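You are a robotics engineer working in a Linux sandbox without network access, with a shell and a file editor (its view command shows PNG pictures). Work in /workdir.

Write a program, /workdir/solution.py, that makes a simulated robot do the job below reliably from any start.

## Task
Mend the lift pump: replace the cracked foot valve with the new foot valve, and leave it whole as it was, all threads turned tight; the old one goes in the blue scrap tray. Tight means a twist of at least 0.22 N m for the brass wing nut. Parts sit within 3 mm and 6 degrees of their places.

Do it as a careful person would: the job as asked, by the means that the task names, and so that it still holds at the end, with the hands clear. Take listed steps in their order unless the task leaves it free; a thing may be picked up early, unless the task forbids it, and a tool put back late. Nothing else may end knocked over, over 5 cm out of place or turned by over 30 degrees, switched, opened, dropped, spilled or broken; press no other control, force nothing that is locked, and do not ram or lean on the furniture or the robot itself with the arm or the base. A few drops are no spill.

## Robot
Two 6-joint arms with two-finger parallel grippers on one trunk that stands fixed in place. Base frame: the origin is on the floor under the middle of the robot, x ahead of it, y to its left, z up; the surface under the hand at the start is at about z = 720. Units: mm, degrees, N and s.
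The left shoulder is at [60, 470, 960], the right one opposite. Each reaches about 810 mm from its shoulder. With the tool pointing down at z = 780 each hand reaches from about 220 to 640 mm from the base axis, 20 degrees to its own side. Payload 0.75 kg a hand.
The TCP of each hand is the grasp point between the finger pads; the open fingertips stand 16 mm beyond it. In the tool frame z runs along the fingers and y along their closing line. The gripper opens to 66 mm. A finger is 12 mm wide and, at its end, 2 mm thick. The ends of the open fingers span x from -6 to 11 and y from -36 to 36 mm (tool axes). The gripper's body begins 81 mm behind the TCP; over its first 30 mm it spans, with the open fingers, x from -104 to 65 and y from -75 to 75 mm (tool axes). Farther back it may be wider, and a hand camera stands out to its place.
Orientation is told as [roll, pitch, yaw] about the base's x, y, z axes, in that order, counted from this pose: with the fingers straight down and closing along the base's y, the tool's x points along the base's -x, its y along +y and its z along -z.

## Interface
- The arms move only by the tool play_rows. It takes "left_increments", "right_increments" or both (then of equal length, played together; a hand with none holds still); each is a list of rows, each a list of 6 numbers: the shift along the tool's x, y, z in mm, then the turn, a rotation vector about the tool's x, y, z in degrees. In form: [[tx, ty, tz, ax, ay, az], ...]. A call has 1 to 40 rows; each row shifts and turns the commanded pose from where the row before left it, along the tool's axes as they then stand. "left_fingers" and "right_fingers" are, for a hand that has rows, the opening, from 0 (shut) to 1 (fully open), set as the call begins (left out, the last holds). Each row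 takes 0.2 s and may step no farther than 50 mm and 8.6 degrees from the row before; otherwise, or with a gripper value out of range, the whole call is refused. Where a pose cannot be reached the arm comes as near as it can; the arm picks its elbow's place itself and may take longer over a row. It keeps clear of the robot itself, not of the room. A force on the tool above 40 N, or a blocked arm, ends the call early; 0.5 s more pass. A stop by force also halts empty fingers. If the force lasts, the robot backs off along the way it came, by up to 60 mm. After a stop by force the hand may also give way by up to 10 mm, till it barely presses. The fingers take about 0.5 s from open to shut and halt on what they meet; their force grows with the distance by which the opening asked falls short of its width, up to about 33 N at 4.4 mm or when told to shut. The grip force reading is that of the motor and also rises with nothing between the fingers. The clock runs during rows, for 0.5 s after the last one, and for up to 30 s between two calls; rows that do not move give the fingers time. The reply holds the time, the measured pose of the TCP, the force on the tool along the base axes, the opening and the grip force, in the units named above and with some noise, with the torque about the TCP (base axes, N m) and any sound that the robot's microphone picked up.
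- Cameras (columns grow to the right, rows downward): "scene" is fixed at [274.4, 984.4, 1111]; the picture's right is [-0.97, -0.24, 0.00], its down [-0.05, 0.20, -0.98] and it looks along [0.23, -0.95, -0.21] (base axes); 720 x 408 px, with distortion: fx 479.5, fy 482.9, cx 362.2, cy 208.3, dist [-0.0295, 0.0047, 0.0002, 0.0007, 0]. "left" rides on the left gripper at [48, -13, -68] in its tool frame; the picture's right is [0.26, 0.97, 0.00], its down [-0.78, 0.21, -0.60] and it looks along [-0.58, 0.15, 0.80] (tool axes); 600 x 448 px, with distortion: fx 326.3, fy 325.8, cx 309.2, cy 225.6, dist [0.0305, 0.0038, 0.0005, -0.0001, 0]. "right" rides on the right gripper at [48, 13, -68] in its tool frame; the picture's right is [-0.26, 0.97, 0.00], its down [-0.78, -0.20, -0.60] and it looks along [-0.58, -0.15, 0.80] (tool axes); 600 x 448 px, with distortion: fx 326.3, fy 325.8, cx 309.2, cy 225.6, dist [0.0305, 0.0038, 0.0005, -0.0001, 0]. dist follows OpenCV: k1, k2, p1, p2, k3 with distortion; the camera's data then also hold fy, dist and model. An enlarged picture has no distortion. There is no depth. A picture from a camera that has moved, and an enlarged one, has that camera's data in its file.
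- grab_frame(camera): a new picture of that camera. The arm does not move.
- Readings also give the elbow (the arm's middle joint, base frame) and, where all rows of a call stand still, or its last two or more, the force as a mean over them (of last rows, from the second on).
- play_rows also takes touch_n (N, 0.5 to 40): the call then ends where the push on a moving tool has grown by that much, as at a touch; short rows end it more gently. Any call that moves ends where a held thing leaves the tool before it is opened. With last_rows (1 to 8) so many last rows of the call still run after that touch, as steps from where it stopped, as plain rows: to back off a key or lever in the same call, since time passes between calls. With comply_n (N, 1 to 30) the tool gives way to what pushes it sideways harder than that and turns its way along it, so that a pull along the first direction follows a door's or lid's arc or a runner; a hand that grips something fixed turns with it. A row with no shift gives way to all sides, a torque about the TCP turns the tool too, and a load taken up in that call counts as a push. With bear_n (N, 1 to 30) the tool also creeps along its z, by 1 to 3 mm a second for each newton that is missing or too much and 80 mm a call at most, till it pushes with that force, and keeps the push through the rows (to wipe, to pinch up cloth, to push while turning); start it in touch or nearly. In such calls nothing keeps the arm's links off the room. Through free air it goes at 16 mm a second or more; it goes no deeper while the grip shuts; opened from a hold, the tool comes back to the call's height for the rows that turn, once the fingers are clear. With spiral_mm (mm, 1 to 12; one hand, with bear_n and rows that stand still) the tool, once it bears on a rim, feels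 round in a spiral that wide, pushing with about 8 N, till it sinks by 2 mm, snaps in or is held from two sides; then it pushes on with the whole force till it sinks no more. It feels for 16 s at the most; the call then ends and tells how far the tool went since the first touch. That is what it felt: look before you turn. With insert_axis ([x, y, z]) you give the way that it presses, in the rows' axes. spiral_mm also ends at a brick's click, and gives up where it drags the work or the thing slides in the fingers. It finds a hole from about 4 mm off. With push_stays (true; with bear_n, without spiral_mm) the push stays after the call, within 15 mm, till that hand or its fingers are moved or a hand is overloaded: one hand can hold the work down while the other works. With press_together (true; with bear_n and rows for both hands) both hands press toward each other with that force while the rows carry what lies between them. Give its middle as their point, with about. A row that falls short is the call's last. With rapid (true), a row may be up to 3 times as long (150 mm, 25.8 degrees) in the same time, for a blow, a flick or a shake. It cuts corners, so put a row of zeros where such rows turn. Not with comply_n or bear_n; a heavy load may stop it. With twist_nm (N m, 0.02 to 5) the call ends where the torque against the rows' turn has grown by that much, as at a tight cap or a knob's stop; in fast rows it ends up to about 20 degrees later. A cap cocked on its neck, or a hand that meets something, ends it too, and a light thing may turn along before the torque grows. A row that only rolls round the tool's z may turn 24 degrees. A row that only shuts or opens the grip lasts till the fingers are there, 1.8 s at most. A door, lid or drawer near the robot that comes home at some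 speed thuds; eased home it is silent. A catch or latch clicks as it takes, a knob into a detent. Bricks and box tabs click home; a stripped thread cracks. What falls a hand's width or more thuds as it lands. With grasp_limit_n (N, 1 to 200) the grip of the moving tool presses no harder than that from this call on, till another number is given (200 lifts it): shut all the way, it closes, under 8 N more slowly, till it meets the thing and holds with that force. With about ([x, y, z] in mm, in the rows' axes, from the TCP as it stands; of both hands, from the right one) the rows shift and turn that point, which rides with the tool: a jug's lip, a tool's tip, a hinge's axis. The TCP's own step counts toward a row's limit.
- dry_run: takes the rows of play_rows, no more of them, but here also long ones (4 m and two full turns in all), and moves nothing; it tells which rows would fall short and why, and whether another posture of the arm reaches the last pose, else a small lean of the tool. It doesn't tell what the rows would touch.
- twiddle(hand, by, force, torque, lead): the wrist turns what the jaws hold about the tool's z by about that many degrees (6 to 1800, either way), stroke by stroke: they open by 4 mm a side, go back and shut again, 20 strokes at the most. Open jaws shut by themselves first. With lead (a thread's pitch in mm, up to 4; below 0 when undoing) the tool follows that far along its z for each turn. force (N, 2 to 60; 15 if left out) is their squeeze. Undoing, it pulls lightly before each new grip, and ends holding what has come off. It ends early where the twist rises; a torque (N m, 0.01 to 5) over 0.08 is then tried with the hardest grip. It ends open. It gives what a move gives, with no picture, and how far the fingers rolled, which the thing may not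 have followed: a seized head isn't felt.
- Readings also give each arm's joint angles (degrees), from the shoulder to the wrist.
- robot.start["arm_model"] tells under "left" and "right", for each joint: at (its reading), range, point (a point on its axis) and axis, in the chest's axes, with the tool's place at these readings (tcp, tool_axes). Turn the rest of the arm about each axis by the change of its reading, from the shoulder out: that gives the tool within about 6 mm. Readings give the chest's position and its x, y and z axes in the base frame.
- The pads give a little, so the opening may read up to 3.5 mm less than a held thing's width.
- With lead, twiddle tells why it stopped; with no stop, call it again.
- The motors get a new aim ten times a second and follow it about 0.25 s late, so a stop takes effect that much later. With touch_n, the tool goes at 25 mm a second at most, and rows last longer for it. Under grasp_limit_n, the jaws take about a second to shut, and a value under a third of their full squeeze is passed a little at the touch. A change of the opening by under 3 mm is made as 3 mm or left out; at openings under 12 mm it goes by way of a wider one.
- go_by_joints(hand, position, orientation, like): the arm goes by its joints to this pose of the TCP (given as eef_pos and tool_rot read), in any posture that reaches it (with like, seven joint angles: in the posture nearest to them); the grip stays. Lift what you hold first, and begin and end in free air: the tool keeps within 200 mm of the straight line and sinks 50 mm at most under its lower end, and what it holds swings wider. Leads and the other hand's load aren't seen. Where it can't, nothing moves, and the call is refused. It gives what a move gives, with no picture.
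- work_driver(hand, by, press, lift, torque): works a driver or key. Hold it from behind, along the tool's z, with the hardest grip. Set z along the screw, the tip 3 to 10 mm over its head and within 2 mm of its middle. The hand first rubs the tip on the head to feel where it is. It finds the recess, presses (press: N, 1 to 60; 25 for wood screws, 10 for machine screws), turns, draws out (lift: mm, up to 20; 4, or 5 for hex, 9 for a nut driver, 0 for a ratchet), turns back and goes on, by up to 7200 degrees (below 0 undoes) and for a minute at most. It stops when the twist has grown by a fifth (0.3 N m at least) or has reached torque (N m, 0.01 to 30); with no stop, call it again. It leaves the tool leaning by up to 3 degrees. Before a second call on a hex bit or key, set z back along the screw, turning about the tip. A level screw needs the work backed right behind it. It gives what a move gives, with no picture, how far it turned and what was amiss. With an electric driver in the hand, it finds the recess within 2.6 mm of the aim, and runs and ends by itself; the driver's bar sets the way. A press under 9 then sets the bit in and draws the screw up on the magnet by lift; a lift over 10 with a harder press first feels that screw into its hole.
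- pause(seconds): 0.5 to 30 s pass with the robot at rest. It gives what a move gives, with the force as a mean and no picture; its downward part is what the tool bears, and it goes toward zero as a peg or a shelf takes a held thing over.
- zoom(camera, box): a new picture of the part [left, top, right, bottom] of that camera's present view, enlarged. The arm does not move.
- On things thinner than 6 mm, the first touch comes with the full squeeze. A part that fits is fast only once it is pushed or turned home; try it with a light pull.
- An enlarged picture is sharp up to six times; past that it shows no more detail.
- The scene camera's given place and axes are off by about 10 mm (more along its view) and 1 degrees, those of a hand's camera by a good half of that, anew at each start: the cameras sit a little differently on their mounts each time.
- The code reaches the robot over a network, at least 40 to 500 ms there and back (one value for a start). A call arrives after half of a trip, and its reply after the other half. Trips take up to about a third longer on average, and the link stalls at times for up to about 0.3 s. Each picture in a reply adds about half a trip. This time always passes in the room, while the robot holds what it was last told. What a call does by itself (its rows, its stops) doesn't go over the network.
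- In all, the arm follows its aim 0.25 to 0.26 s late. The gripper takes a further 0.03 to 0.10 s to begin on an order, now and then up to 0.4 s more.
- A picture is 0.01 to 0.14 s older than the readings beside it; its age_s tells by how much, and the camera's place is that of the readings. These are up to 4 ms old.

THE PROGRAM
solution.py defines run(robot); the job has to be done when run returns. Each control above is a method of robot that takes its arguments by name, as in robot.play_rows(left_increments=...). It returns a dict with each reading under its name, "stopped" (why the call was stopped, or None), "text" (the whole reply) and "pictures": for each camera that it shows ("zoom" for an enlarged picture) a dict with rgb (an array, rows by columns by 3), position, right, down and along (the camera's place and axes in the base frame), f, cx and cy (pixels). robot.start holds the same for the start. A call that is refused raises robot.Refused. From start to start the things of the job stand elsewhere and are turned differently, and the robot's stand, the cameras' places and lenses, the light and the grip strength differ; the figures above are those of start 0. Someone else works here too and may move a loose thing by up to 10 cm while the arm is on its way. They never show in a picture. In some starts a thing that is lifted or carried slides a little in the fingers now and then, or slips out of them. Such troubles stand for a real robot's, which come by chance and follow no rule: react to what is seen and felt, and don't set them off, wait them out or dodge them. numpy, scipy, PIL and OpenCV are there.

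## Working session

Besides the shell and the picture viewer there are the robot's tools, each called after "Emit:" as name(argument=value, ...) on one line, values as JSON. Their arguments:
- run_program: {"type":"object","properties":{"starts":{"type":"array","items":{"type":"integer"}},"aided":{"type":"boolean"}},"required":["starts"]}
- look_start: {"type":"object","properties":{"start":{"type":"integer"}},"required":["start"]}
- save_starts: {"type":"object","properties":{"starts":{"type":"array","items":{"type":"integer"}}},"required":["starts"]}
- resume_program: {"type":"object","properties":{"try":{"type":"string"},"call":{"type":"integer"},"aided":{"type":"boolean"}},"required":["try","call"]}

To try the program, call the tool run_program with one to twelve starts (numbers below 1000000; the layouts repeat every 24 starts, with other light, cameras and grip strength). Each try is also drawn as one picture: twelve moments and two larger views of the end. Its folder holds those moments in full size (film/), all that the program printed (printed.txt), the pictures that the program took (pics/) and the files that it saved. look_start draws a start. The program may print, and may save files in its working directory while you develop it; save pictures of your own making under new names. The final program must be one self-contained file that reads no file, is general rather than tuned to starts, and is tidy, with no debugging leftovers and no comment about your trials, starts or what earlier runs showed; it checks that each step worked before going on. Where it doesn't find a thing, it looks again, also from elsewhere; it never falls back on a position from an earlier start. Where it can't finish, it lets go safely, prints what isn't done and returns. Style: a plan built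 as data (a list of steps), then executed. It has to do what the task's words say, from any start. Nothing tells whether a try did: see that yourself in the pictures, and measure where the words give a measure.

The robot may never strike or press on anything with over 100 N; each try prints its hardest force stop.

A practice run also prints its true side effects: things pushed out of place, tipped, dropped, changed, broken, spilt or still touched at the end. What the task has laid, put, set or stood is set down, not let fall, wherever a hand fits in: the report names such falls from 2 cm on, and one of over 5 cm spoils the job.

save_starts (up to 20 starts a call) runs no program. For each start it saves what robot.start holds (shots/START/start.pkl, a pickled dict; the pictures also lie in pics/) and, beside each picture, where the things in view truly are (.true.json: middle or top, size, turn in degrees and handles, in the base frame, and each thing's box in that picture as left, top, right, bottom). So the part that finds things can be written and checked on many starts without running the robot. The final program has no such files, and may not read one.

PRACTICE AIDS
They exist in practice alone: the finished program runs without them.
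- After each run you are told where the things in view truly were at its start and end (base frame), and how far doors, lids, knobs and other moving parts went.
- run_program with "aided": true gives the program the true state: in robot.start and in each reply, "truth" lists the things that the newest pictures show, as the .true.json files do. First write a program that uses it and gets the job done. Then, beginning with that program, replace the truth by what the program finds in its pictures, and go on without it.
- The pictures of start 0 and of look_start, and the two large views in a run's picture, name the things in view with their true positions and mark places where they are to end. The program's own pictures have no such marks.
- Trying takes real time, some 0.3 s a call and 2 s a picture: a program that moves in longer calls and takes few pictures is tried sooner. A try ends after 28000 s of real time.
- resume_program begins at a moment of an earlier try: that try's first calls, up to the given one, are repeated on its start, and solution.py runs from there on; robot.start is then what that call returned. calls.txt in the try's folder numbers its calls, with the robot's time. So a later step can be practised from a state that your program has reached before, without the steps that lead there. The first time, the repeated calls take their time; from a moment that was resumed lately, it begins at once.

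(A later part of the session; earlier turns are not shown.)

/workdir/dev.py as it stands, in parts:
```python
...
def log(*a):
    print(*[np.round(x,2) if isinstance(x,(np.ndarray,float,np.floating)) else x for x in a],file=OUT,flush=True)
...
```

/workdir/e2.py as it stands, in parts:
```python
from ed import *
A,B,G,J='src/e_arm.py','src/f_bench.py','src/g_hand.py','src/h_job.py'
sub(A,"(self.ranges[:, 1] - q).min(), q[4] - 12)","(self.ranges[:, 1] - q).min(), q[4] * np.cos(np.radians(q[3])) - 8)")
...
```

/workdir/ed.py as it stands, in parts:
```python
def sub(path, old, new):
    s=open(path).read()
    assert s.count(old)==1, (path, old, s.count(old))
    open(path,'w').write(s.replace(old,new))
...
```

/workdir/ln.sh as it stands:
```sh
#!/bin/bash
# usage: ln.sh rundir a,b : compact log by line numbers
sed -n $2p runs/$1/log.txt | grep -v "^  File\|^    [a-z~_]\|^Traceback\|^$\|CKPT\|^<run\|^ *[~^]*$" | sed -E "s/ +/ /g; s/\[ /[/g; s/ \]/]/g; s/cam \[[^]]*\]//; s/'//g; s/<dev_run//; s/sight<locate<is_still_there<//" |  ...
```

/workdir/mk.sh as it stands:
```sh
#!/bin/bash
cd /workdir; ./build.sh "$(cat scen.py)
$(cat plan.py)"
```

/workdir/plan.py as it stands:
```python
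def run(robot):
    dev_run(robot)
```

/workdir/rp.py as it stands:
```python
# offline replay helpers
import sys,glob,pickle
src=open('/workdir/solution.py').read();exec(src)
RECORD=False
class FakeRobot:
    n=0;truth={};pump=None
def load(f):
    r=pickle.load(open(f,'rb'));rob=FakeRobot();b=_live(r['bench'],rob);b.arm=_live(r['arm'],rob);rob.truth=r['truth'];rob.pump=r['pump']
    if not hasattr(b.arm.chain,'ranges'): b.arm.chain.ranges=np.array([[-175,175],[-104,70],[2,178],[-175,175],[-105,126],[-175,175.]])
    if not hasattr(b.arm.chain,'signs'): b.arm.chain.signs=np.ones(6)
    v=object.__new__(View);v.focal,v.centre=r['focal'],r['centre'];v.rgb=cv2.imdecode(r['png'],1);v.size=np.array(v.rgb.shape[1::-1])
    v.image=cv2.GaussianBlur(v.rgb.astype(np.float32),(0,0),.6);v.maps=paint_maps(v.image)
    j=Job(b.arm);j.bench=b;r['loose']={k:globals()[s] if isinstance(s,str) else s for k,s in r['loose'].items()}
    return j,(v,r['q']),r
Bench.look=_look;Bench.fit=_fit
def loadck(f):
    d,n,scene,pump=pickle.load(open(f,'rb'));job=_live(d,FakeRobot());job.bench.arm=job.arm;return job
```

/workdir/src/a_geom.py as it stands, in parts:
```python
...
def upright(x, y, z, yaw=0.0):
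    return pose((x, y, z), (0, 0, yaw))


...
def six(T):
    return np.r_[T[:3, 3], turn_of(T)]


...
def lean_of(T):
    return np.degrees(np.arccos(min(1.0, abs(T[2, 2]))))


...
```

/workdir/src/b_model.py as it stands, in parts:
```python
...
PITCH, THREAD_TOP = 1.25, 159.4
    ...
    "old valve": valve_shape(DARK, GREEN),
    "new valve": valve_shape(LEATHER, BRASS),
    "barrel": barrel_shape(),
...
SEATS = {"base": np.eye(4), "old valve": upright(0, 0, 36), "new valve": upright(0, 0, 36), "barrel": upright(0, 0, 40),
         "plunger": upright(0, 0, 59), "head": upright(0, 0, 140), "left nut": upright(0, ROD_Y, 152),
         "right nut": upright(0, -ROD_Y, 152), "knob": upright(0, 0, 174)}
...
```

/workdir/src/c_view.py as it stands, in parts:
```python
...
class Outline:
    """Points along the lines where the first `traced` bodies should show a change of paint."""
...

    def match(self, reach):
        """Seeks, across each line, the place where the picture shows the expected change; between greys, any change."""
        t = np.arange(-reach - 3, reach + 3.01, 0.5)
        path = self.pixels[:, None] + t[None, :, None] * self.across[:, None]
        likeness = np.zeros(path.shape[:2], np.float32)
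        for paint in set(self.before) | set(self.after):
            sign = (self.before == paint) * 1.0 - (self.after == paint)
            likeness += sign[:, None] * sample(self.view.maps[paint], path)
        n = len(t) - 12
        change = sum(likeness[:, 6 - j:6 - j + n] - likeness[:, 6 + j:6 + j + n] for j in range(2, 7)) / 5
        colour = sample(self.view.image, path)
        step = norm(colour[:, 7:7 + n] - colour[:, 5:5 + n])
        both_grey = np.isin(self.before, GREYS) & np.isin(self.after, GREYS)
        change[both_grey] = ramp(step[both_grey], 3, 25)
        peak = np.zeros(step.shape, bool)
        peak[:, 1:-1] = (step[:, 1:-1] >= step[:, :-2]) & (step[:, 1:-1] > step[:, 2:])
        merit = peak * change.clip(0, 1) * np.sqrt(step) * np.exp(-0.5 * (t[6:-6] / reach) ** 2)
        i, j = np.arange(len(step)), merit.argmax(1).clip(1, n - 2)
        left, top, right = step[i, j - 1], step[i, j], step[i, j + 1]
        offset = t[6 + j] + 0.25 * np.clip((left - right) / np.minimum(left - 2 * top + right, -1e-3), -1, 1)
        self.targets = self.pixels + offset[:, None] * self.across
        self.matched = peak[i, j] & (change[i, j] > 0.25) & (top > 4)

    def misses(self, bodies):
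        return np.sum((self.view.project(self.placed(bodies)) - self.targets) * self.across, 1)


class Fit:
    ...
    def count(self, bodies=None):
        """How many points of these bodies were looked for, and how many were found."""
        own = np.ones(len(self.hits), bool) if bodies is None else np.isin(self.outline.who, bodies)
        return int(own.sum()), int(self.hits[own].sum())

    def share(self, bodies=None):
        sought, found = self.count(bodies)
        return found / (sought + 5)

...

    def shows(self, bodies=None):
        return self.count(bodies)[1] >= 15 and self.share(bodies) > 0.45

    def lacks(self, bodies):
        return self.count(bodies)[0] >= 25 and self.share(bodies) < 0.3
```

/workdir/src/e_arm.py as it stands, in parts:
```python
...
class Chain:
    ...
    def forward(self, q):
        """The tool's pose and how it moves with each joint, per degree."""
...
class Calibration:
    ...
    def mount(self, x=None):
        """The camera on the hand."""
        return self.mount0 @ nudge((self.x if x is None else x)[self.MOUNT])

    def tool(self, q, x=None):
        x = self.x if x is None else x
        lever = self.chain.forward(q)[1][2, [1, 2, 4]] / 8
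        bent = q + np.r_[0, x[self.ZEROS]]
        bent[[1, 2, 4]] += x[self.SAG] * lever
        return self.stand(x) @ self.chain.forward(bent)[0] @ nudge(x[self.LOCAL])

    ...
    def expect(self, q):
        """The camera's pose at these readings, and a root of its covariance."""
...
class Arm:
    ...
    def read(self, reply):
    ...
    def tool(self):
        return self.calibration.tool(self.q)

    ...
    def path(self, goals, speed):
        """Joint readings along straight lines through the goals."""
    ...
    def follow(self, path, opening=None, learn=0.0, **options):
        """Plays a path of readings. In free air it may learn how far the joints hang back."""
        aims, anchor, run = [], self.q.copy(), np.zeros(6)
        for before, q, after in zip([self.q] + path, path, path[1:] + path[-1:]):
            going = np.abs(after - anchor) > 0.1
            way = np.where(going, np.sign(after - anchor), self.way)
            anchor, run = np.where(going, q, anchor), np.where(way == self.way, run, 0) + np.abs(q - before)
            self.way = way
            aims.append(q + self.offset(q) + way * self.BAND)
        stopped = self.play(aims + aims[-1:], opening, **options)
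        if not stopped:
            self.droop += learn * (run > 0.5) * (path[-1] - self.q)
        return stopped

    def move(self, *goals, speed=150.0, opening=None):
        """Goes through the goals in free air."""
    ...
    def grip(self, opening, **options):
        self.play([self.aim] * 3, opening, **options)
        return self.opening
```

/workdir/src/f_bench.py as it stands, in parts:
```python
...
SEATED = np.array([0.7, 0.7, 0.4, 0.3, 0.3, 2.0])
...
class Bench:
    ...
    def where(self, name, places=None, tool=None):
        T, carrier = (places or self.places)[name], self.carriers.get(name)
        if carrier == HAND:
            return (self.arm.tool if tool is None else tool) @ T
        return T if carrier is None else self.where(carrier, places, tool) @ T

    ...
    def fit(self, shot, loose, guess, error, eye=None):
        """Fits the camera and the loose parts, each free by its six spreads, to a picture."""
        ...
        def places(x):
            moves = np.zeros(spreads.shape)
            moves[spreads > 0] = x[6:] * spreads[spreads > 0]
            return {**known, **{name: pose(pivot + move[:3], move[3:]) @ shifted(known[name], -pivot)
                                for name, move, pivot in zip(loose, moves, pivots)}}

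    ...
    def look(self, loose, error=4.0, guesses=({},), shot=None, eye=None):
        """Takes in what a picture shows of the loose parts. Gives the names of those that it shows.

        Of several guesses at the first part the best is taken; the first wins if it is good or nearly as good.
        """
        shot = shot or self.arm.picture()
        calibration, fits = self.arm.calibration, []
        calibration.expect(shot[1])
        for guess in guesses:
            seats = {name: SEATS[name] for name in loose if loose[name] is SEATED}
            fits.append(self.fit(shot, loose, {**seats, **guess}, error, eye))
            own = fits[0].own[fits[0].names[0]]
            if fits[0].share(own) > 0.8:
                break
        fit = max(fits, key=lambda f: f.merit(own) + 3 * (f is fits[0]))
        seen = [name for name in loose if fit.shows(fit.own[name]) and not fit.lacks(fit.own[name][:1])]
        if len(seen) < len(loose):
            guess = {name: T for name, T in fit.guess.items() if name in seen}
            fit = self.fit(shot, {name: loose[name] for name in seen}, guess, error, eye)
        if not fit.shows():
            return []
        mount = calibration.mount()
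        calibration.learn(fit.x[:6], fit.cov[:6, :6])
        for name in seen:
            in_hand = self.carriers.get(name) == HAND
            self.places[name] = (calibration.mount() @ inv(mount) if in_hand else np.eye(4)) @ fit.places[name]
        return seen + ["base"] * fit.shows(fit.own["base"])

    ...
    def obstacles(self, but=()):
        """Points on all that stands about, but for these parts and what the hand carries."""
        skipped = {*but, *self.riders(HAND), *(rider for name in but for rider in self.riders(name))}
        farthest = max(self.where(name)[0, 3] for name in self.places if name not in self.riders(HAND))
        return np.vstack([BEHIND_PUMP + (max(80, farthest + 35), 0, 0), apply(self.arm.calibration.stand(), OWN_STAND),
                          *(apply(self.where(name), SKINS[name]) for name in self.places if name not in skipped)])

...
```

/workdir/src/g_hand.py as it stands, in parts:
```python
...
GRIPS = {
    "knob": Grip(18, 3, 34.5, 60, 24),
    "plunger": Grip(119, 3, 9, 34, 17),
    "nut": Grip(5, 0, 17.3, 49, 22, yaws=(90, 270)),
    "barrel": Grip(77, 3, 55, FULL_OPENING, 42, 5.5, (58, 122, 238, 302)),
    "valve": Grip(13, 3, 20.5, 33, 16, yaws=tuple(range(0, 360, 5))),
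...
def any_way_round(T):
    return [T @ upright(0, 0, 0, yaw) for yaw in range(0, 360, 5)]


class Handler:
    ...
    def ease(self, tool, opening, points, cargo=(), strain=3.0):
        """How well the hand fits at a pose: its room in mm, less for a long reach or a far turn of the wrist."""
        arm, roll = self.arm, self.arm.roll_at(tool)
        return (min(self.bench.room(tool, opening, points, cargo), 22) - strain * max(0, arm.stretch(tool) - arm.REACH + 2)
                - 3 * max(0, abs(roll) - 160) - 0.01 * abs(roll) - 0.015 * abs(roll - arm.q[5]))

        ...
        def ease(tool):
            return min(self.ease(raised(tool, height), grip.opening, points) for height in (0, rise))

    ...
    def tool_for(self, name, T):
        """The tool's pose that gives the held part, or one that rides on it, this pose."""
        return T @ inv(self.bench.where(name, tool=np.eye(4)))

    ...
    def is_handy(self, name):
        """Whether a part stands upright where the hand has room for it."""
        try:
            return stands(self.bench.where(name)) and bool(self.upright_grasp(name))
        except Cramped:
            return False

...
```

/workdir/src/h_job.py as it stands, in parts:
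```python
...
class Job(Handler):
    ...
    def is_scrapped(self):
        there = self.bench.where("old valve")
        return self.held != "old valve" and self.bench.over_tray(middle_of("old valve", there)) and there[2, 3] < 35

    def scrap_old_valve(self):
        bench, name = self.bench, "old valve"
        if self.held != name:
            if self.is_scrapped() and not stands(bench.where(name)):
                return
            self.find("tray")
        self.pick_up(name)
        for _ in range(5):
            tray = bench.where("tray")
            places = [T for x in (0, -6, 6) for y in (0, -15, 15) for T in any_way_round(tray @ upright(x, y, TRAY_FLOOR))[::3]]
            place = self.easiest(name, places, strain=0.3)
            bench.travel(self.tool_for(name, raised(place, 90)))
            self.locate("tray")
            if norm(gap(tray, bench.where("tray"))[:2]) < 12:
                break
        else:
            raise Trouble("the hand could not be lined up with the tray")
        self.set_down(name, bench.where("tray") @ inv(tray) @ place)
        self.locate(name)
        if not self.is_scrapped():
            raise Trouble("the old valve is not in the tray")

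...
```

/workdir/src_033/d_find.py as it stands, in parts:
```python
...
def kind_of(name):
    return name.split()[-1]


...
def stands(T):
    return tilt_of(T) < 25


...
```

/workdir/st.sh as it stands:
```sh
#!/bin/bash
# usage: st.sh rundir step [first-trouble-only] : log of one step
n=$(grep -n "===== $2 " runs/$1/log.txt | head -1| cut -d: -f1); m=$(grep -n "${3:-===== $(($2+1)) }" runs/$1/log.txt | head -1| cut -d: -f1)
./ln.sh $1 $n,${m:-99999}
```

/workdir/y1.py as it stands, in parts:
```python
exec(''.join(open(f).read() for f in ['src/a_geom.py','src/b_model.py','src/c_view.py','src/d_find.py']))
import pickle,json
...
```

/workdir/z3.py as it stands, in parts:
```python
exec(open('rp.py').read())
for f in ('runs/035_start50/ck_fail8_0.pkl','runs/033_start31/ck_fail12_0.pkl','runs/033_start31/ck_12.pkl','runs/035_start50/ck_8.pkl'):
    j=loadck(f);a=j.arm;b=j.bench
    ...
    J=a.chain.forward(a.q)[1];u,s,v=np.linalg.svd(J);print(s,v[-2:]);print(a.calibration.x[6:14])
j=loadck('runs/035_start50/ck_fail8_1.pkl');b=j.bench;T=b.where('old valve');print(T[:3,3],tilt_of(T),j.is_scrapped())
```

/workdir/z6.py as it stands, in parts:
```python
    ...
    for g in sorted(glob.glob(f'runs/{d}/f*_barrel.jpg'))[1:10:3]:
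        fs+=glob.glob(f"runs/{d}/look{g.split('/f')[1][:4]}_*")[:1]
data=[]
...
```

View /workdir/v/m.png

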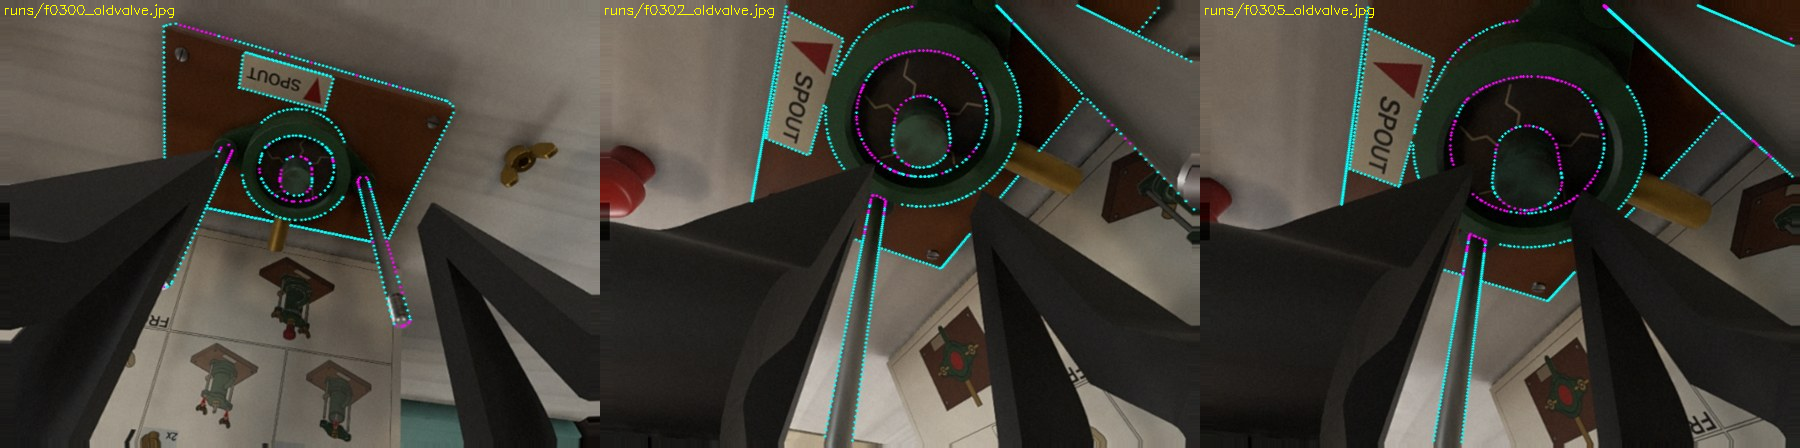

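```bash
cd /workdir && cat > z7.py <<'E'
exec(open('rp.py').read())
import textwrap
base=src[src.index('    def match(self, reach):'):src.index('    def misses(self, bodies):')]
def variant(*subs):
    s=base
    for a,b in subs: assert a in s;s=s.replace(a,b)
    g={};exec(textwrap.dedent(s),globals(),g);return g['match']
V={'now':variant(),'top2':variant(('top > 4','top > 2')),'top1':variant(('top > 4','top > 1')),
   'wide':variant(('colour[:, 7:7 + n] - colour[:, 5:5 + n]','(colour[:, 7:7 + n] - colour[:, 5:5 + n]+colour[:, 8:8 + n] - colour[:, 4:4 + n])/2.5'),('top > 4','top > 1.5'))}
for d,n in (('035_start46',4),('035_start50',4),('035_start42',2),('035_start40',1)):
  for g in sorted(glob.glob(f'runs/{d}/f*_oldvalve.jpg'))[:n]:
    f=glob.glob(f"runs/{d}/look{g.split('/f')[1][:4]}_*")[0];out=[]
    for k,m in V.items():
        Outline.match=m;j,shot,r=load(f);j.arm.calibration.expect(shot[1]);fit=j.bench.fit(shot,r['loose'],r['guesses'][0],r['error']);out.append((k,fit.count(0)))
    l=fit.outline;own=l.who==0
    print(f[5:],*out,'matched',l.matched[own].sum())
# negative: empty socket
for d in ('035_start46','035_start50','035_start42','035_start40'):
  gs=sorted(glob.glob(f'runs/{d}/f*_newvalve.jpg'))
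  f=glob.glob(f"runs/{d}/look{gs[-1].split('/f')[1][:4]}_*")[0];out=[]
  for k,m in V.items():
        Outline.match=m;j,shot,r=load(f);j.arm.calibration.expect(shot[1]);j.bench.places.pop('new valve',0);j.bench.carriers.pop('new valve',0);fit=j.bench.fit(shot,{'old valve':SEATED},{'old valve':SEATS['old valve']},4);out.append((k,fit.count(0)))
  print('neg',f[5:],*out)
E
python z7.py
```

```text
035_start46/look0294_53.pkl ('now', (132, 72)) ('top2', (133, 94)) ('top1', (132, 100)) ('wide', (132, 92)) matched 98
035_start46/look0297_54.pkl ('now', (146, 67)) ('top2', (148, 89)) ('top1', (151, 94)) ('wide', (151, 91)) matched 97
035_start46/look0300_55.pkl ('now', (71, 40)) ('top2', (71, 47)) ('top1', (71, 50)) ('wide', (71, 51)) matched 58
035_start46/look0302_56.pkl ('now', (139, 81)) ('top2', (137, 103)) ('top1', (137, 106)) ('wide', (137, 99)) matched 110
035_start50/look0297_53.pkl ('now', (159, 87)) ('top2', (156, 93)) ('top1', (157, 92)) ('wide', (157, 95)) matched 100
035_start50/look0299_54.pkl ('now', (185, 94)) ('top2', (161, 100)) ('top1', (173, 109)) ('wide', (159, 101)) matched 106
035_start50/look0302_55.pkl ('now', (81, 47)) ('top2', (81, 56)) ('top1', (82, 55)) ('wide', (83, 56)) matched 65
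035_start50/look0304_56.pkl ('now', (162, 92)) ('top2', (165, 108)) ('top1', (165, 109)) ('wide', (165, 110)) matched 116
035_start42/look0323_53.pkl ('now', (153, 96)) ('top2', (151, 108)) ('top1', (151, 109)) ('wide', (149, 111)) matched 124
035_start42/look0327_54.pkl ('now', (163, 114)) ('top2', (162, 128)) ('top1', (162, 129)) ('wide', (162, 130)) matched 139
035_start40/look0286_53.pkl ('now', (178, 137)) ('top2', (179, 137)) ('top1', (179, 136)) ('wide', (178, 133)) matched 142
neg 035_start46/look0512_131.pkl ('now', (138, 27)) ('top2', (137, 28)) ('top1', (145, 26)) ('wide', (136, 31))
neg 035_start50/look0014_5.pkl ('now', (0, 0)) ('top2', (0, 0)) ('top1', (0, 0)) ('wide', (0, 0))
neg 035_start42/look0379_67.pkl ('now', (137, 24)) ('top2', (140, 28)) ('top1', (151, 30)) ('wide', (142, 20))
neg 035_start40/look0329_65.pkl ('now', (189, 43)) ('top2', (189, 43)) ('top1', (189, 46)) ('wide', (187, 47))
```

```bash
cd /workdir && python - <<'E'
from ed import *
sub('src/c_view.py','(top > 4)','(top > 1.5)')
sub('src/c_view.py','''    def shows(self, bodies=None):
        return self.count(bodies)[1] >= 15 and self.share(bodies) > 0.45
''','''    def shows(self, bodies=None, share=0.45):
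        return self.count(bodies)[1] >= 15 and self.share(bodies) > share
''')
sub('src/f_bench.py','''        seen = [name for name in loose if fit.shows(fit.own[name]) and not fit.lacks(fit.own[name][:1])]
''','''        seen = [name for name in loose if fit.shows(fit.own[name], 0.36 if loose[name] is SEATED else 0.45)
                and not fit.lacks(fit.own[name][:1])]
''')
sub('src/h_job.py','''            if self.is_scrapped() and not stands(bench.where(name)):''','''            if self.is_scrapped() and not self.is_handy(name):''')
sub('src/e_arm.py','''        if not stopped:
            self.droop += learn * (run > 0.5) * (path[-1] - self.q)
''','''        if not stopped:
            _, effects, ways = np.linalg.svd(self.chain.forward(self.q)[1])
            telling = ways[effects > 0.4]
            self.droop += learn * (run > 0.5) * (telling.T @ telling @ (path[-1] - self.q))
''')
sub('src/e_arm.py','''        """Plays a path of readings. In free air it may learn how far the joints hang back."""''','''        """Plays a path of readings. In free air it may learn how far the joints hang back, where that moves the tool."""''')
E
grep -n "passed its limit\|blocked" runs/035_start4[37]/log.txt | grep "t=" | cut -c1-130;  W=170 ./st.sh 035_start43 9 "TROUBLE 9" | grep -v "truth crack" | tail -62
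```

```text
runs/035_start43/log.txt:516:[335] t=697 feel<insert<fit_in tips [ 9.07 -6.38 71.18] yaw -78 q6 -91 lean 20.2 lag [0. 0. 0. 0. 0. 
runs/035_start43/log.txt:568:[358] t=737 feel<insert<fit_in tips [ 7.46 -8.44 70.73] yaw -77 q6 -90 lean 20.0 lag [0. 0. 0. 0. 0. 
runs/035_start43/log.txt:620:[381] t=784 feel<insert<fit_in tips [ 7.89 -8.05 70.28] yaw -78 q6 -90 lean 19.8 lag [0. 0. 0. 0. 0. 
runs/035_start47/log.txt:283:[199] t=333 roll<roll_back<grip_nut<unscrew tips [-26.63 -58.74 151.28] yaw -17 q6 10 lean 4.3 lag [0
[347] t=722 move<adjust<line_up tips [1.7 -5.46 69.61] yaw -78 q6 -88 lean 18.4  F [2 -1 7] Tz -0.02 w 20.7
[348] t=724 move<adjust<line_up tips [1.7 -5.46 69.61] yaw -78 q6 -88 lean 18.4  F [2 -2 6] Tz -0.06 w 20.7
[349] t=725 move<adjust<line_up tips [1.7 -5.46 69.61] yaw -78 q6 -88 lean 18.4  F [1 -2 7] Tz -0.03 w 20.7
[350] LOOK check_hold<line_up<fit_in<seat_new_valve [new valve, base]  {new valve: (127, 110), base: (558, 507)} 0.1s
 new valve [1.5 -2.48 57.15 64.63] tilt 0 [-0.44 -0.1] hold [6.73 0.31 26.91] [-18.09 0.08]
 truth new foot valve [1. -2.] z [56. 81.] yaw -24.0 tilt 2
[351] t=727 move<adjust<line_up tips [1.69 -5.45 69.62] yaw -78 q6 -88 lean 18.4  F [2 -1 7] Tz -0.05 w 20.7
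[352] t=728 move<adjust<line_up tips [1.69 -5.45 69.62] yaw -78 q6 -88 lean 18.4  F [3 -3 6] Tz -0.06 w 20.7
[353] t=730 move<adjust<line_up tips [1.69 -5.45 69.62] yaw -78 q6 -88 lean 18.4  F [1 -2 7] Tz -0.05 w 20.7
[354] LOOK check_hold<line_up<fit_in<seat_new_valve [new valve, base]  {new valve: (126, 112), base: (560, 508)} 0.1s
 new valve [1.51 -2.5 57.11 64.62] tilt 0 [-0.4 -0.18] hold [6.74 0.32 26.96] [-18.18 0.11]
 truth new foot valve [1. -2.] z [56. 81.] yaw -24.0 tilt 2
[355] t=732 move<adjust<line_up tips [2.25 -5.65 69.66] yaw -78 q6 -89 lean 18.7  F [3 -2 9] Tz 0.13 w 20.7
[356] t=734 move<adjust<line_up tips [1.69 -5.75 69.76] yaw -78 q6 -89 lean 18.7  F [-1 -2 9] Tz -0.19 w 20.7
[357] t=735 move<adjust<line_up tips [1.69 -5.66 69.75] yaw -78 q6 -89 lean 18.7  F [-1 -2 8] Tz -0.17 w 20.7
 [358] play_rows: stops so far: 2, the hardest at 49 N | stopped in row 8 (left hand): the force on the tool passed its limit at 48 N (the readings are from after the sto
[358] t=737 feel<insert<fit_in tips [7.46 -8.44 70.73] yaw -77 q6 -90 lean 20.0  F [-5 1 9] Tz 0.32 w 20.7 stopped in row 8 (left hand): the force on the tool passed its 
[359] t=739 bear<insert<fit_in<seat_new_valve tips [8.01 -7.99 70.51] yaw -78 q6 -90 lean 19.8  F [5 -1 9] Tz -0.08 w 20.7
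[360] t=756 seek<insert<fit_in<seat_new_valve tips [8.93 -10.21 70.16] yaw -75 q6 -87 lean 19.6  F [7 0 9] Tz 0.0 w 20.7
 [361] play_rows: stops so far: 2, the hardest at 49 N | stopped in row 2 (left hand): the force on the tool changed by as much as was asked; the commanded pose now lies 
[361] t=758 seek<insert<fit_in<seat_new_valve tips [8.72 -9.99 70.16] yaw -75 q6 -87 lean 19.5  F [-2 1 3] Tz 0.07 w 20.7 stopped in row 2 (left hand): the force on the t
[362] t=760 bear<insert<fit_in<seat_new_valve tips [8.94 -9.6 69.86] yaw -76 q6 -87 lean 19.4  F [3 0 8] Tz -0.17 w 20.7
[363] LOOK check_hold<insert<fit_in<seat_new_valve [new valve, base]  {new valve: (127, 114), base: (498, 472)} 0.1s
 new valve [8.84 -6.5 57.31 67.64] tilt 2 [-1.9 0.06] hold [6.77 0.22 26.96] [-18.29 0.47]
 truth new foot valve [8. -6.] z [55. 82.] yaw -22.0 tilt 4
[364] t=762 feel<fit_in<seat_new_valve tips [1.46 -6.77 69.83] yaw -78 q6 -89 lean 18.6  F [-8 1 2] Tz 0.12 w 20.7
[365] LOOK check_hold<line_up<fit_in<seat_new_valve [new valve, base]  {new valve: (127, 113), base: (555, 526)} 0.1s
 new valve [1.37 -3.92 57.02 65.35] tilt 0 [-0.25 0.23] hold [6.73 0.23 27.04] [-18.1 0.52]
 truth new foot valve [1. -3.] z [55. 82.] yaw -24.0 tilt 2
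[366] t=764 move<adjust<line_up tips [2.58 -6.08 69.57] yaw -78 q6 -89 lean 18.8  F [4 -3 6] Tz 0.03 w 20.7
[367] t=765 move<adjust<line_up tips [2.57 -6.09 69.57] yaw -78 q6 -89 lean 18.8  F [4 -4 6] Tz 0.05 w 20.7
[368] t=767 move<adjust<line_up tips [2.57 -6.08 69.57] yaw -79 q6 -89 lean 18.8  F [5 -2 5] Tz -0.03 w 20.7
[369] LOOK check_hold<line_up<fit_in<seat_new_valve [new valve, base]  {new valve: (128, 110), base: (561, 519)} 0.1s
 new valve [2.36 -3.24 57.09 64.78] tilt 1 [-0.64 0.17] hold [6.74 0.23 26.96] [-18.15 0.41]
 truth new foot valve [2. -3.] z [55. 82.] yaw -25.0 tilt 3
[370] t=769 move<adjust<line_up tips [2.49 -6.13 69.64] yaw -79 q6 -89 lean 18.8  F [5 -3 6] Tz 0.0 w 20.7
[371] t=770 move<adjust<line_up tips [2.49 -6.13 69.64] yaw -79 q6 -89 lean 18.8  F [6 -2 6] Tz 0.01 w 20.7
[372] t=772 move<adjust<line_up tips [2.49 -6.13 69.64] yaw -79 q6 -89 lean 18.8  F [4 -2 6] Tz -0.02 w 20.7
[373] LOOK check_hold<line_up<fit_in<seat_new_valve [new valve, base]  {new valve: (128, 111), base: (561, 512)} 0.2s
 new valve [2.4 -3.38 57.02 64.65] tilt 1 [-0.72 0.17] hold [6.71 0.26 27.06] [-18.14 0.35]
 truth new foot valve [2. -3.] z [55. 82.] yaw -25.0 tilt 3
[374] t=774 move<adjust<line_up tips [2.5 -6.08 69.64] yaw -78 q6 -89 lean 18.8  F [2 -2 6] Tz -0.33 w 20.7
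[375] t=775 move<adjust<line_up tips [2.5 -6.08 69.64] yaw -78 q6 -89 lean 18.8  F [4 -2 6] Tz -0.35 w 20.7
[376] t=777 move<adjust<line_up tips [2.5 -6.08 69.64] yaw -78 q6 -89 lean 18.8  F [2 -2 6] Tz -0.31 w 20.7
[377] LOOK check_hold<line_up<fit_in<seat_new_valve [new valve, base]  {new valve: (130, 115), base: (561, 522)} 0.2s
 new valve [2.3 -3.24 57.13 64.68] tilt 1 [-0.67 0.33] hold [6.71 0.23 26.95] [-18.01 0.38]
 truth new foot valve [2. -3.] z [55. 82.] yaw -24.0 tilt 3
[378] t=779 move<adjust<line_up tips [2.64 -5.75 69.44] yaw -78 q6 -89 lean 18.6  F [4 -2 7] Tz -0.22 w 20.7
[379] t=780 move<adjust<line_up tips [2.64 -5.75 69.44] yaw -78 q6 -89 lean 18.6  F [4 -1 8] Tz -0.22 w 20.7
[380] t=782 move<adjust<line_up tips [2.64 -5.75 69.44] yaw -78 q6 -89 lean 18.6  F [4 -2 8] Tz -0.23 w 20.7
 [381] play_rows: stops so far: 3, the hardest at 49 N | stopped in row 8 (left hand): the force on the tool passed its limit at 45 N (the readings are from after the sto
[381] t=784 feel<insert<fit_in tips [7.89 -8.05 70.28] yaw -78 q6 -90 lean 19.8  F [-2 0 2] Tz 0.05 w 20.7 stopped in row 8 (left hand): the force on the tool passed its 
[382] t=786 bear<insert<fit_in<seat_new_valve tips [8.5 -7.79 70.07] yaw -78 q6 -90 lean 19.7  F [5 0 8] Tz -0.08 w 20.7
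[383] t=802 seek<insert<fit_in<seat_new_valve tips [15.34 -0.45 70.78] yaw -74 q6 -86 lean 19.5  F [5 0 6] Tz -0.16 w 20.7
 [384] play_rows: stops so far: 3, the hardest at 49 N | stopped in row 3 (left hand): the force on the tool changed by as much as was asked; the commanded pose now lies 
[384] t=804 seek<insert<fit_in<seat_new_valve tips [15.39 -0.2 70.76] yaw -74 q6 -86 lean 19.4  F [-2 0 1] Tz 0.0 w 20.7 stopped in row 3 (left hand): the force on the to
[385] t=806 bear<insert<fit_in<seat_new_valve tips [15.89 -0.03 70.65] yaw -74 q6 -86 lean 19.4  F [1 0 10] Tz 0.0 w 20.7
[386] LOOK check_hold<insert<fit_in<seat_new_valve [new valve, base]  {new valve: (128, 108), base: (550, 431)} 0.1s
 new valve [15.89 2.74 58.17 69.53] tilt 2 [-1.87 0.74] hold [6.64 0.2 27.05] [-17.7 0.68]
 truth new foot valve [15. 3.] z [56. 83.] yaw -20.0 tilt 4
[387] t=808 feel<fit_in<seat_new_valve tips [1.01 -6.5 69.79] yaw -79 q6 -89 lean 18.4  F [9 -1 -4] Tz 0.05 w 20.7
TROUBLE 9 Trouble(the new valve does not go into its place)
```

```bash
cd /workdir && ./mk.sh; cat > z8.py <<'E'
exec(open('rp.py').read())
import re as R
for d in sorted(glob.glob('runs/035_*')+[f'runs/033_start{s}' for s in (7,31,55,79)]):
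    out=[]
    for l in open(d+'/log.txt'):
        m=R.match(r'\[(\d+)\] LOOK check_hold<pick_up<(fit_in|start_nut|seat_barrel)',l)
        if not m: continue
        j,shot,r=load(glob.glob(f'{d}/look{int(m.group(1)):04d}_*')[0]);n=j.held;j.bench.look(r['loose'],shot=shot);j.grip=GRIPS[kind_of(n)]
        D=any_way_round(upright(*SEATS[n][:2,3],THREAD_TOP))[::3] if 'nut' in n else [SEATS[n]] if n=='barrel' else any_way_round(SEATS[n])
        P=j.bench.obstacles();out.append(f"{n.split()[0]} {max(j.ease(j.tool_for(n,T),j.grip.opening,P) for T in D):.0f}/{lean_of(j.bench.places[n]):.0f}")
    print(d[5:],*out,sep='  ')
E
python z8.py; LAG=1 W=190 ./ln.sh 035_start47 268,300
```

```text
033_start31  new 9/7  barrel 22/6  left 7/22  right 13/1  knob 21/13
033_start55  new 9/7  barrel 22/6  left 10/21  right 10/0  knob 21/14
033_start7  new 9/7  barrel 22/6  left 9/21  right 11/1  knob 21/14
033_start79  new 8/7  barrel 22/5  barrel 20/3  barrel 22/3  barrel 22/7
035_start40  new 6/6  barrel 16/0  left 12/1  right 12/1  knob 21/1
035_start41  new 9/7  barrel 17/0  left 11/1  right 11/1  knob 21/1
035_start42  new 9/7  barrel 17/1  left 11/0  right 12/0  right 10/1  knob 21/1
035_start43  new 2/13  new -0/18  barrel 17/0  left 12/1  right 14/0  knob 21/1
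035_start44  new 7/7  barrel 17/1  left 12/1  right 10/1  knob 21/1
035_start45  new 7/7  barrel 17/1  barrel 19/0  left 12/1  right 11/1  knob 22/1
035_start46  new 9/7  barrel 17/0  left 13/1  right 11/1  knob 21/1
035_start47  new 8/7  barrel 17/0  left 11/1  right 9/0  knob 21/1
035_start48  new 9/7  barrel 17/0  left 13/1  right 11/1  knob 21/1
035_start49  new 7/7  barrel 16/0  left 12/1  right 10/0  knob 22/1
035_start50
035_start51  new 8/7  barrel 16/0  left 12/1  right 11/1  knob 21/1
[187] LOOK close_in<grip_nut [right nut, head, base]  {right nut: (82, 76), head: (138, 133), barrel: (0, 0), base: (146, 127)} 0.2s
 right nut [0.03 -52.01 151.9 -0.74] tilt 0 [-0.01 -0.01]
 truth brass wing nut [0. -52.] z [152. 177.] yaw 0.0 tilt 0
[188] t=314 settle<adjust<close_in tips [-2.1 -51.19 175.3] yaw -91 q6 -64 lean 0.6 lag [-0.1 -0.64 0.61 0.28 -0.63 0.03] F [-10 4 -1] Tz 0.07 w 49.0
[189] t=317 settle<adjust<close_in tips [1. -54.11 181.5] yaw -91 q6 -64 lean 0.5 lag [-0.2 -0.55 1.04 0.15 -0.55 -0.15] F [-3 1 2] Tz 0.12 w 49.0
[190] t=319 settle<adjust<close_in tips [1.35 -52.18 180.13] yaw -91 q6 -65 lean 0.1 lag [-0.11 -0.99 2.02 0.09 -1.2 -0.02] F [0 -1 2] Tz 0.13 w 49.0
[191] t=321 feel<close_in<grip_nut tips [-0.08 -49.29 155.22] yaw -91 q6 -64 lean 0.3 lag [0. -0.65 1.03 0.43 -0.58 0.56] F [3 -1 4] Tz -0.1 w 49.0
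[192] t=322 touch_up<close_in<grip_nut<unscrew tips [-0.74 -48.78 155.29] yaw -90 q6 -64 lean 0.4 lag [0.37 -1.46 0.71 0.56 -0.67 0.19] F [-4 3 -3] Tz 0.02 w 49.0
[193] t=323 touch_up<close_in<grip_nut<unscrew tips [1.63 -50.65 155.65] yaw -90 q6 -64 lean 0.6 lag [0.57 -1.5 0.52 0.57 -0.25 0.19] F [13 -6 1] Tz -0.01 w 49.0
[194] t=324 touch_up<close_in<grip_nut<unscrew tips [0.29 -52.64 155.15] yaw -91 q6 -64 lean 0.5 lag [0.51 -1.66 0.48 0.62 0. 0.17] F [12 -6 -2] Tz -0.05 w 49.0
[195] t=325 grip<shut_on<grip_nut<unscrew tips [0.07 -52.94 155.27] yaw -91 q6 -64 lean 0.5 lag [0.49 -1.69 0.56 0.57 -0.1 0.17] F [-3 2 0] Tz 0.04 w 18.0
[196] t=328 roll<turn<unscrew<take_off tips [0.02 -52.49 155.84] yaw 144 q6 170 lean 0.3 lag [0.62 -1.61 0.54 0.6 -0.32 1.04] F [4 -1 -1] Tz -0.14 w 16.6
[197] t=329 bear<relax<roll_back<grip_nut tips [0.1 -52.49 155.85] yaw 144 q6 170 lean 0.3 lag [0.21 -1.66 1.38 0.23 -0.9 -0.] F [13 -8 3] Tz 0.12 w 16.6
[198] t=330 grip<roll_back<grip_nut<unscrew tips [0.69 -53.03 155.16] yaw 144 q6 170 lean 0.4 lag [0.19 -1.66 1.24 0.22 -0.54 -0.01] F [8 -5 1] Tz -0.01 w 48.6
 [199] play_rows: stops so far: 1, the hardest at 48 N | stopped in row 8 (left hand): the force on the tool passed its limit at 48 N (the readings are from after the stop); the commanded po
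[199] t=333 roll<roll_back<grip_nut<unscrew tips [-26.63 -58.74 151.28] yaw -17 q6 10 lean 4.3 lag [0. 0. 0. 0. 0. 0.] F [3 -1 0] Tz -0.12 w 48.6 stopped in row 8 (left hand): the force on t
[200] LOOK sight<roll_back<grip_nut<unscrew<take_off [right nut, head, barrel, base]  {right nut: (93, 73), head: (80, 53), barrel: (72, 62), base: (392, 364)} 1.2s
 right nut [0.1 -51.95 152.76 -129.41] tilt 0 [-0.06 -0.02]
 truth brass wing nut [0. -52.] z [153. 178.] yaw -130.0 tilt 0
[201] t=335 roll<roll_back<grip_nut<unscrew tips [-31.59 -57.25 151.3] yaw -39 q6 -12 lean 5.9 lag [-0.04 -0.03 0.03 -0.13 -1.54 -1.52] F [-8 2 2] Tz 0.37 w 48.2
[202] t=336 touch_up<roll_back<grip_nut<unscrew tips [-31.77 -57.26 151.2] yaw -40 q6 -12 lean 5.9 lag [-0.67 -1.36 -0.24 -0.38 -1.07 -0.93] F [7 -6 -1] Tz 0.24 w 48.2
[203] t=337 touch_up<roll_back<grip_nut<unscrew tips [-31.77 -57.16 153.78] yaw -40 q6 -12 lean 5.8 lag [-0.88 -1.83 -0.05 -0.46 -0.72 -0.72] F [2 -4 -6] Tz 0.17 w 48.2
[204] t=338 touch_up<roll_back<grip_nut<unscrew tips [-24.76 -47.28 161.57] yaw -39 q6 -13 lean 5.0 lag [0.23 -1.62 0.39 -0.03 -0.86 -0.52] F [0 -1 -4] Tz 0.09 w 48.6
[205] t=339 touch_up<roll_back<grip_nut<unscrew tips [-16.66 -51.14 162.52] yaw -39 q6 -13 lean 2.7 lag [0.35 -0.14 -0.22 0.02 -0.57 -0.5] F [-10 5 -2] Tz 0.0 w 48.6
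[206] t=340 touch_up<roll_back<grip_nut<unscrew tips [-9.24 -54.09 163.13] yaw -39 q6 -13 lean 0.9 lag [0.1 0.6 -0.55 0.12 -0.32 -0.51] F [-13 6 -1] Tz 0.03 w 48.6
[207] t=341 touch_up<roll_back<grip_nut<unscrew tips [-2.25 -54.24 157.66] yaw -39 q6 -13 lean 0.1 lag [-0.18 0.2 0.17 0.26 -0.78 -0.52] F [-7 3 0] Tz 0.01 w 48.6
```

```bash
cd /workdir && cat > z9.py <<'E'
import re,glob,sys,numpy as np
np.set_printoptions(precision=1,suppress=True,linewidth=200)
for d in sorted(glob.glob(f'runs/{sys.argv[1]}_*')):
    rows=[];last=None
    for l in open(d+'/log.txt'):
        m=re.match(r'\[(\d+)\] t=\d+ (\S+) tips \[([^]]*)\]',l)
        if not m: continue
        p=np.array(m.group(3).split(),float)
        if m.group(2).startswith('roll<roll_back'): rows.append([p[0],abs(p[1])-52,p[2]-152,p[2]-last[2],np.hypot(*(p-last)[:2])])
        last=p
    r=np.array(rows)
    if len(r): print(d[5:],len(r),'min',r.min(0),'max',r.max(0),'n<4:',(r[:,2]<4).sum())
E
python z9.py 035; grep -h "feel<set_down\|^ *truth" runs/035_start47/log.txt >/dev/null; python - <<'E'
exec(open('/workdir/rp.py').read())
for s in range(40,52):
    j=loadck(f'/workdir/runs/035_start{s}/ck_7.pkl');print(s,j.bench.where('plunger')[:3,3],six(j.arm.calibration.mount())[:3])
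E
```

```text
035_start40 50 min [-2.5 -1.1  4.6 -0.6  0.2] max [ 2.1  1.3 13.4  1.2  2.7] n<4: 0
035_start41 53 min [-3.3 -1.9  3.9 -1.8  0.2] max [ 2.   1.6 14.9  4.6  7.5] n<4: 1
035_start42 49 min [-2.8 -1.4  5.2 -1.8  0.2] max [ 1.7  3.4 18.   4.4  2.7] n<4: 0
035_start43 47 min [-2.6 -1.4  4.5 -1.1  0.1] max [ 0.8  1.  13.   0.4  2.3] n<4: 0
035_start44 47 min [-1.9 -1.2  3.8 -0.3  0.2] max [ 2.8  1.8 12.4  0.8  2.8] n<4: 2
035_start45 48 min [-1.9 -1.8  3.8 -1.8  0.3] max [ 2.5  1.6 14.5  2.2  2.6] n<4: 1
035_start46 49 min [-2.4 -1.7  1.6 -2.4  0.2] max [ 1.2  1.8 14.7  1.8  2.1] n<4: 4
035_start47 47 min [-31.6  -3.   -0.7  -3.9   0.2] max [ 2.1  6.7 13.8  3.7 27.9] n<4: 2
035_start48 49 min [-3.9 -1.7  1.2 -2.9  0.2] max [ 2.1  0.8 14.8  3.6  3.1] n<4: 5
035_start49 51 min [-3.4 -1.9  3.8 -0.7  0.1] max [ 1.2  0.6 14.   0.8  2.1] n<4: 3
035_start50 24 min [-2.2 -1.5  3.8 -1.9  0.1] max [ 1.1  1.1 13.7  0.7  2.6] n<4: 1
035_start51 49 min [-1.6 -0.8  2.3 -1.1  0.2] max [ 1.6  1.  11.3  0.2  2.2] n<4: 5
40 [ 0.05  0.22 59.08] [ 41.03 -14.15 -61.67]
41 [ 0.04  0.09 60.98] [ 51.29 -17.77 -71.77]
42 [-0.04  0.08 60.87] [ 50.06  -9.31 -70.3 ]
43 [-0.06  0.18 57.95] [ 47.47 -23.68 -81.67]
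44 [-0.11 -0.05 59.12] [ 37.85 -11.59 -62.95]
45 [ 0.01  0.17 58.36] [ 44.87 -11.67 -62.38]
46 [-0.16 -0.02 58.21] [ 50.99 -17.12 -69.12]
47 [-0.02  0.18 61.23] [ 48.06 -17.48 -76.43]
48 [ 0.07  0.03 59.76] [ 43.24  -7.86 -60.8 ]
49 [-0.13  0.19 58.26] [ 40.96  -9.26 -55.82]
50 [-0.66  0.12 59.64] [ 36.71  -5.64 -62.81]
51 [ 0.11  0.31 59.24] [ 42.71 -10.78 -64.92]
```

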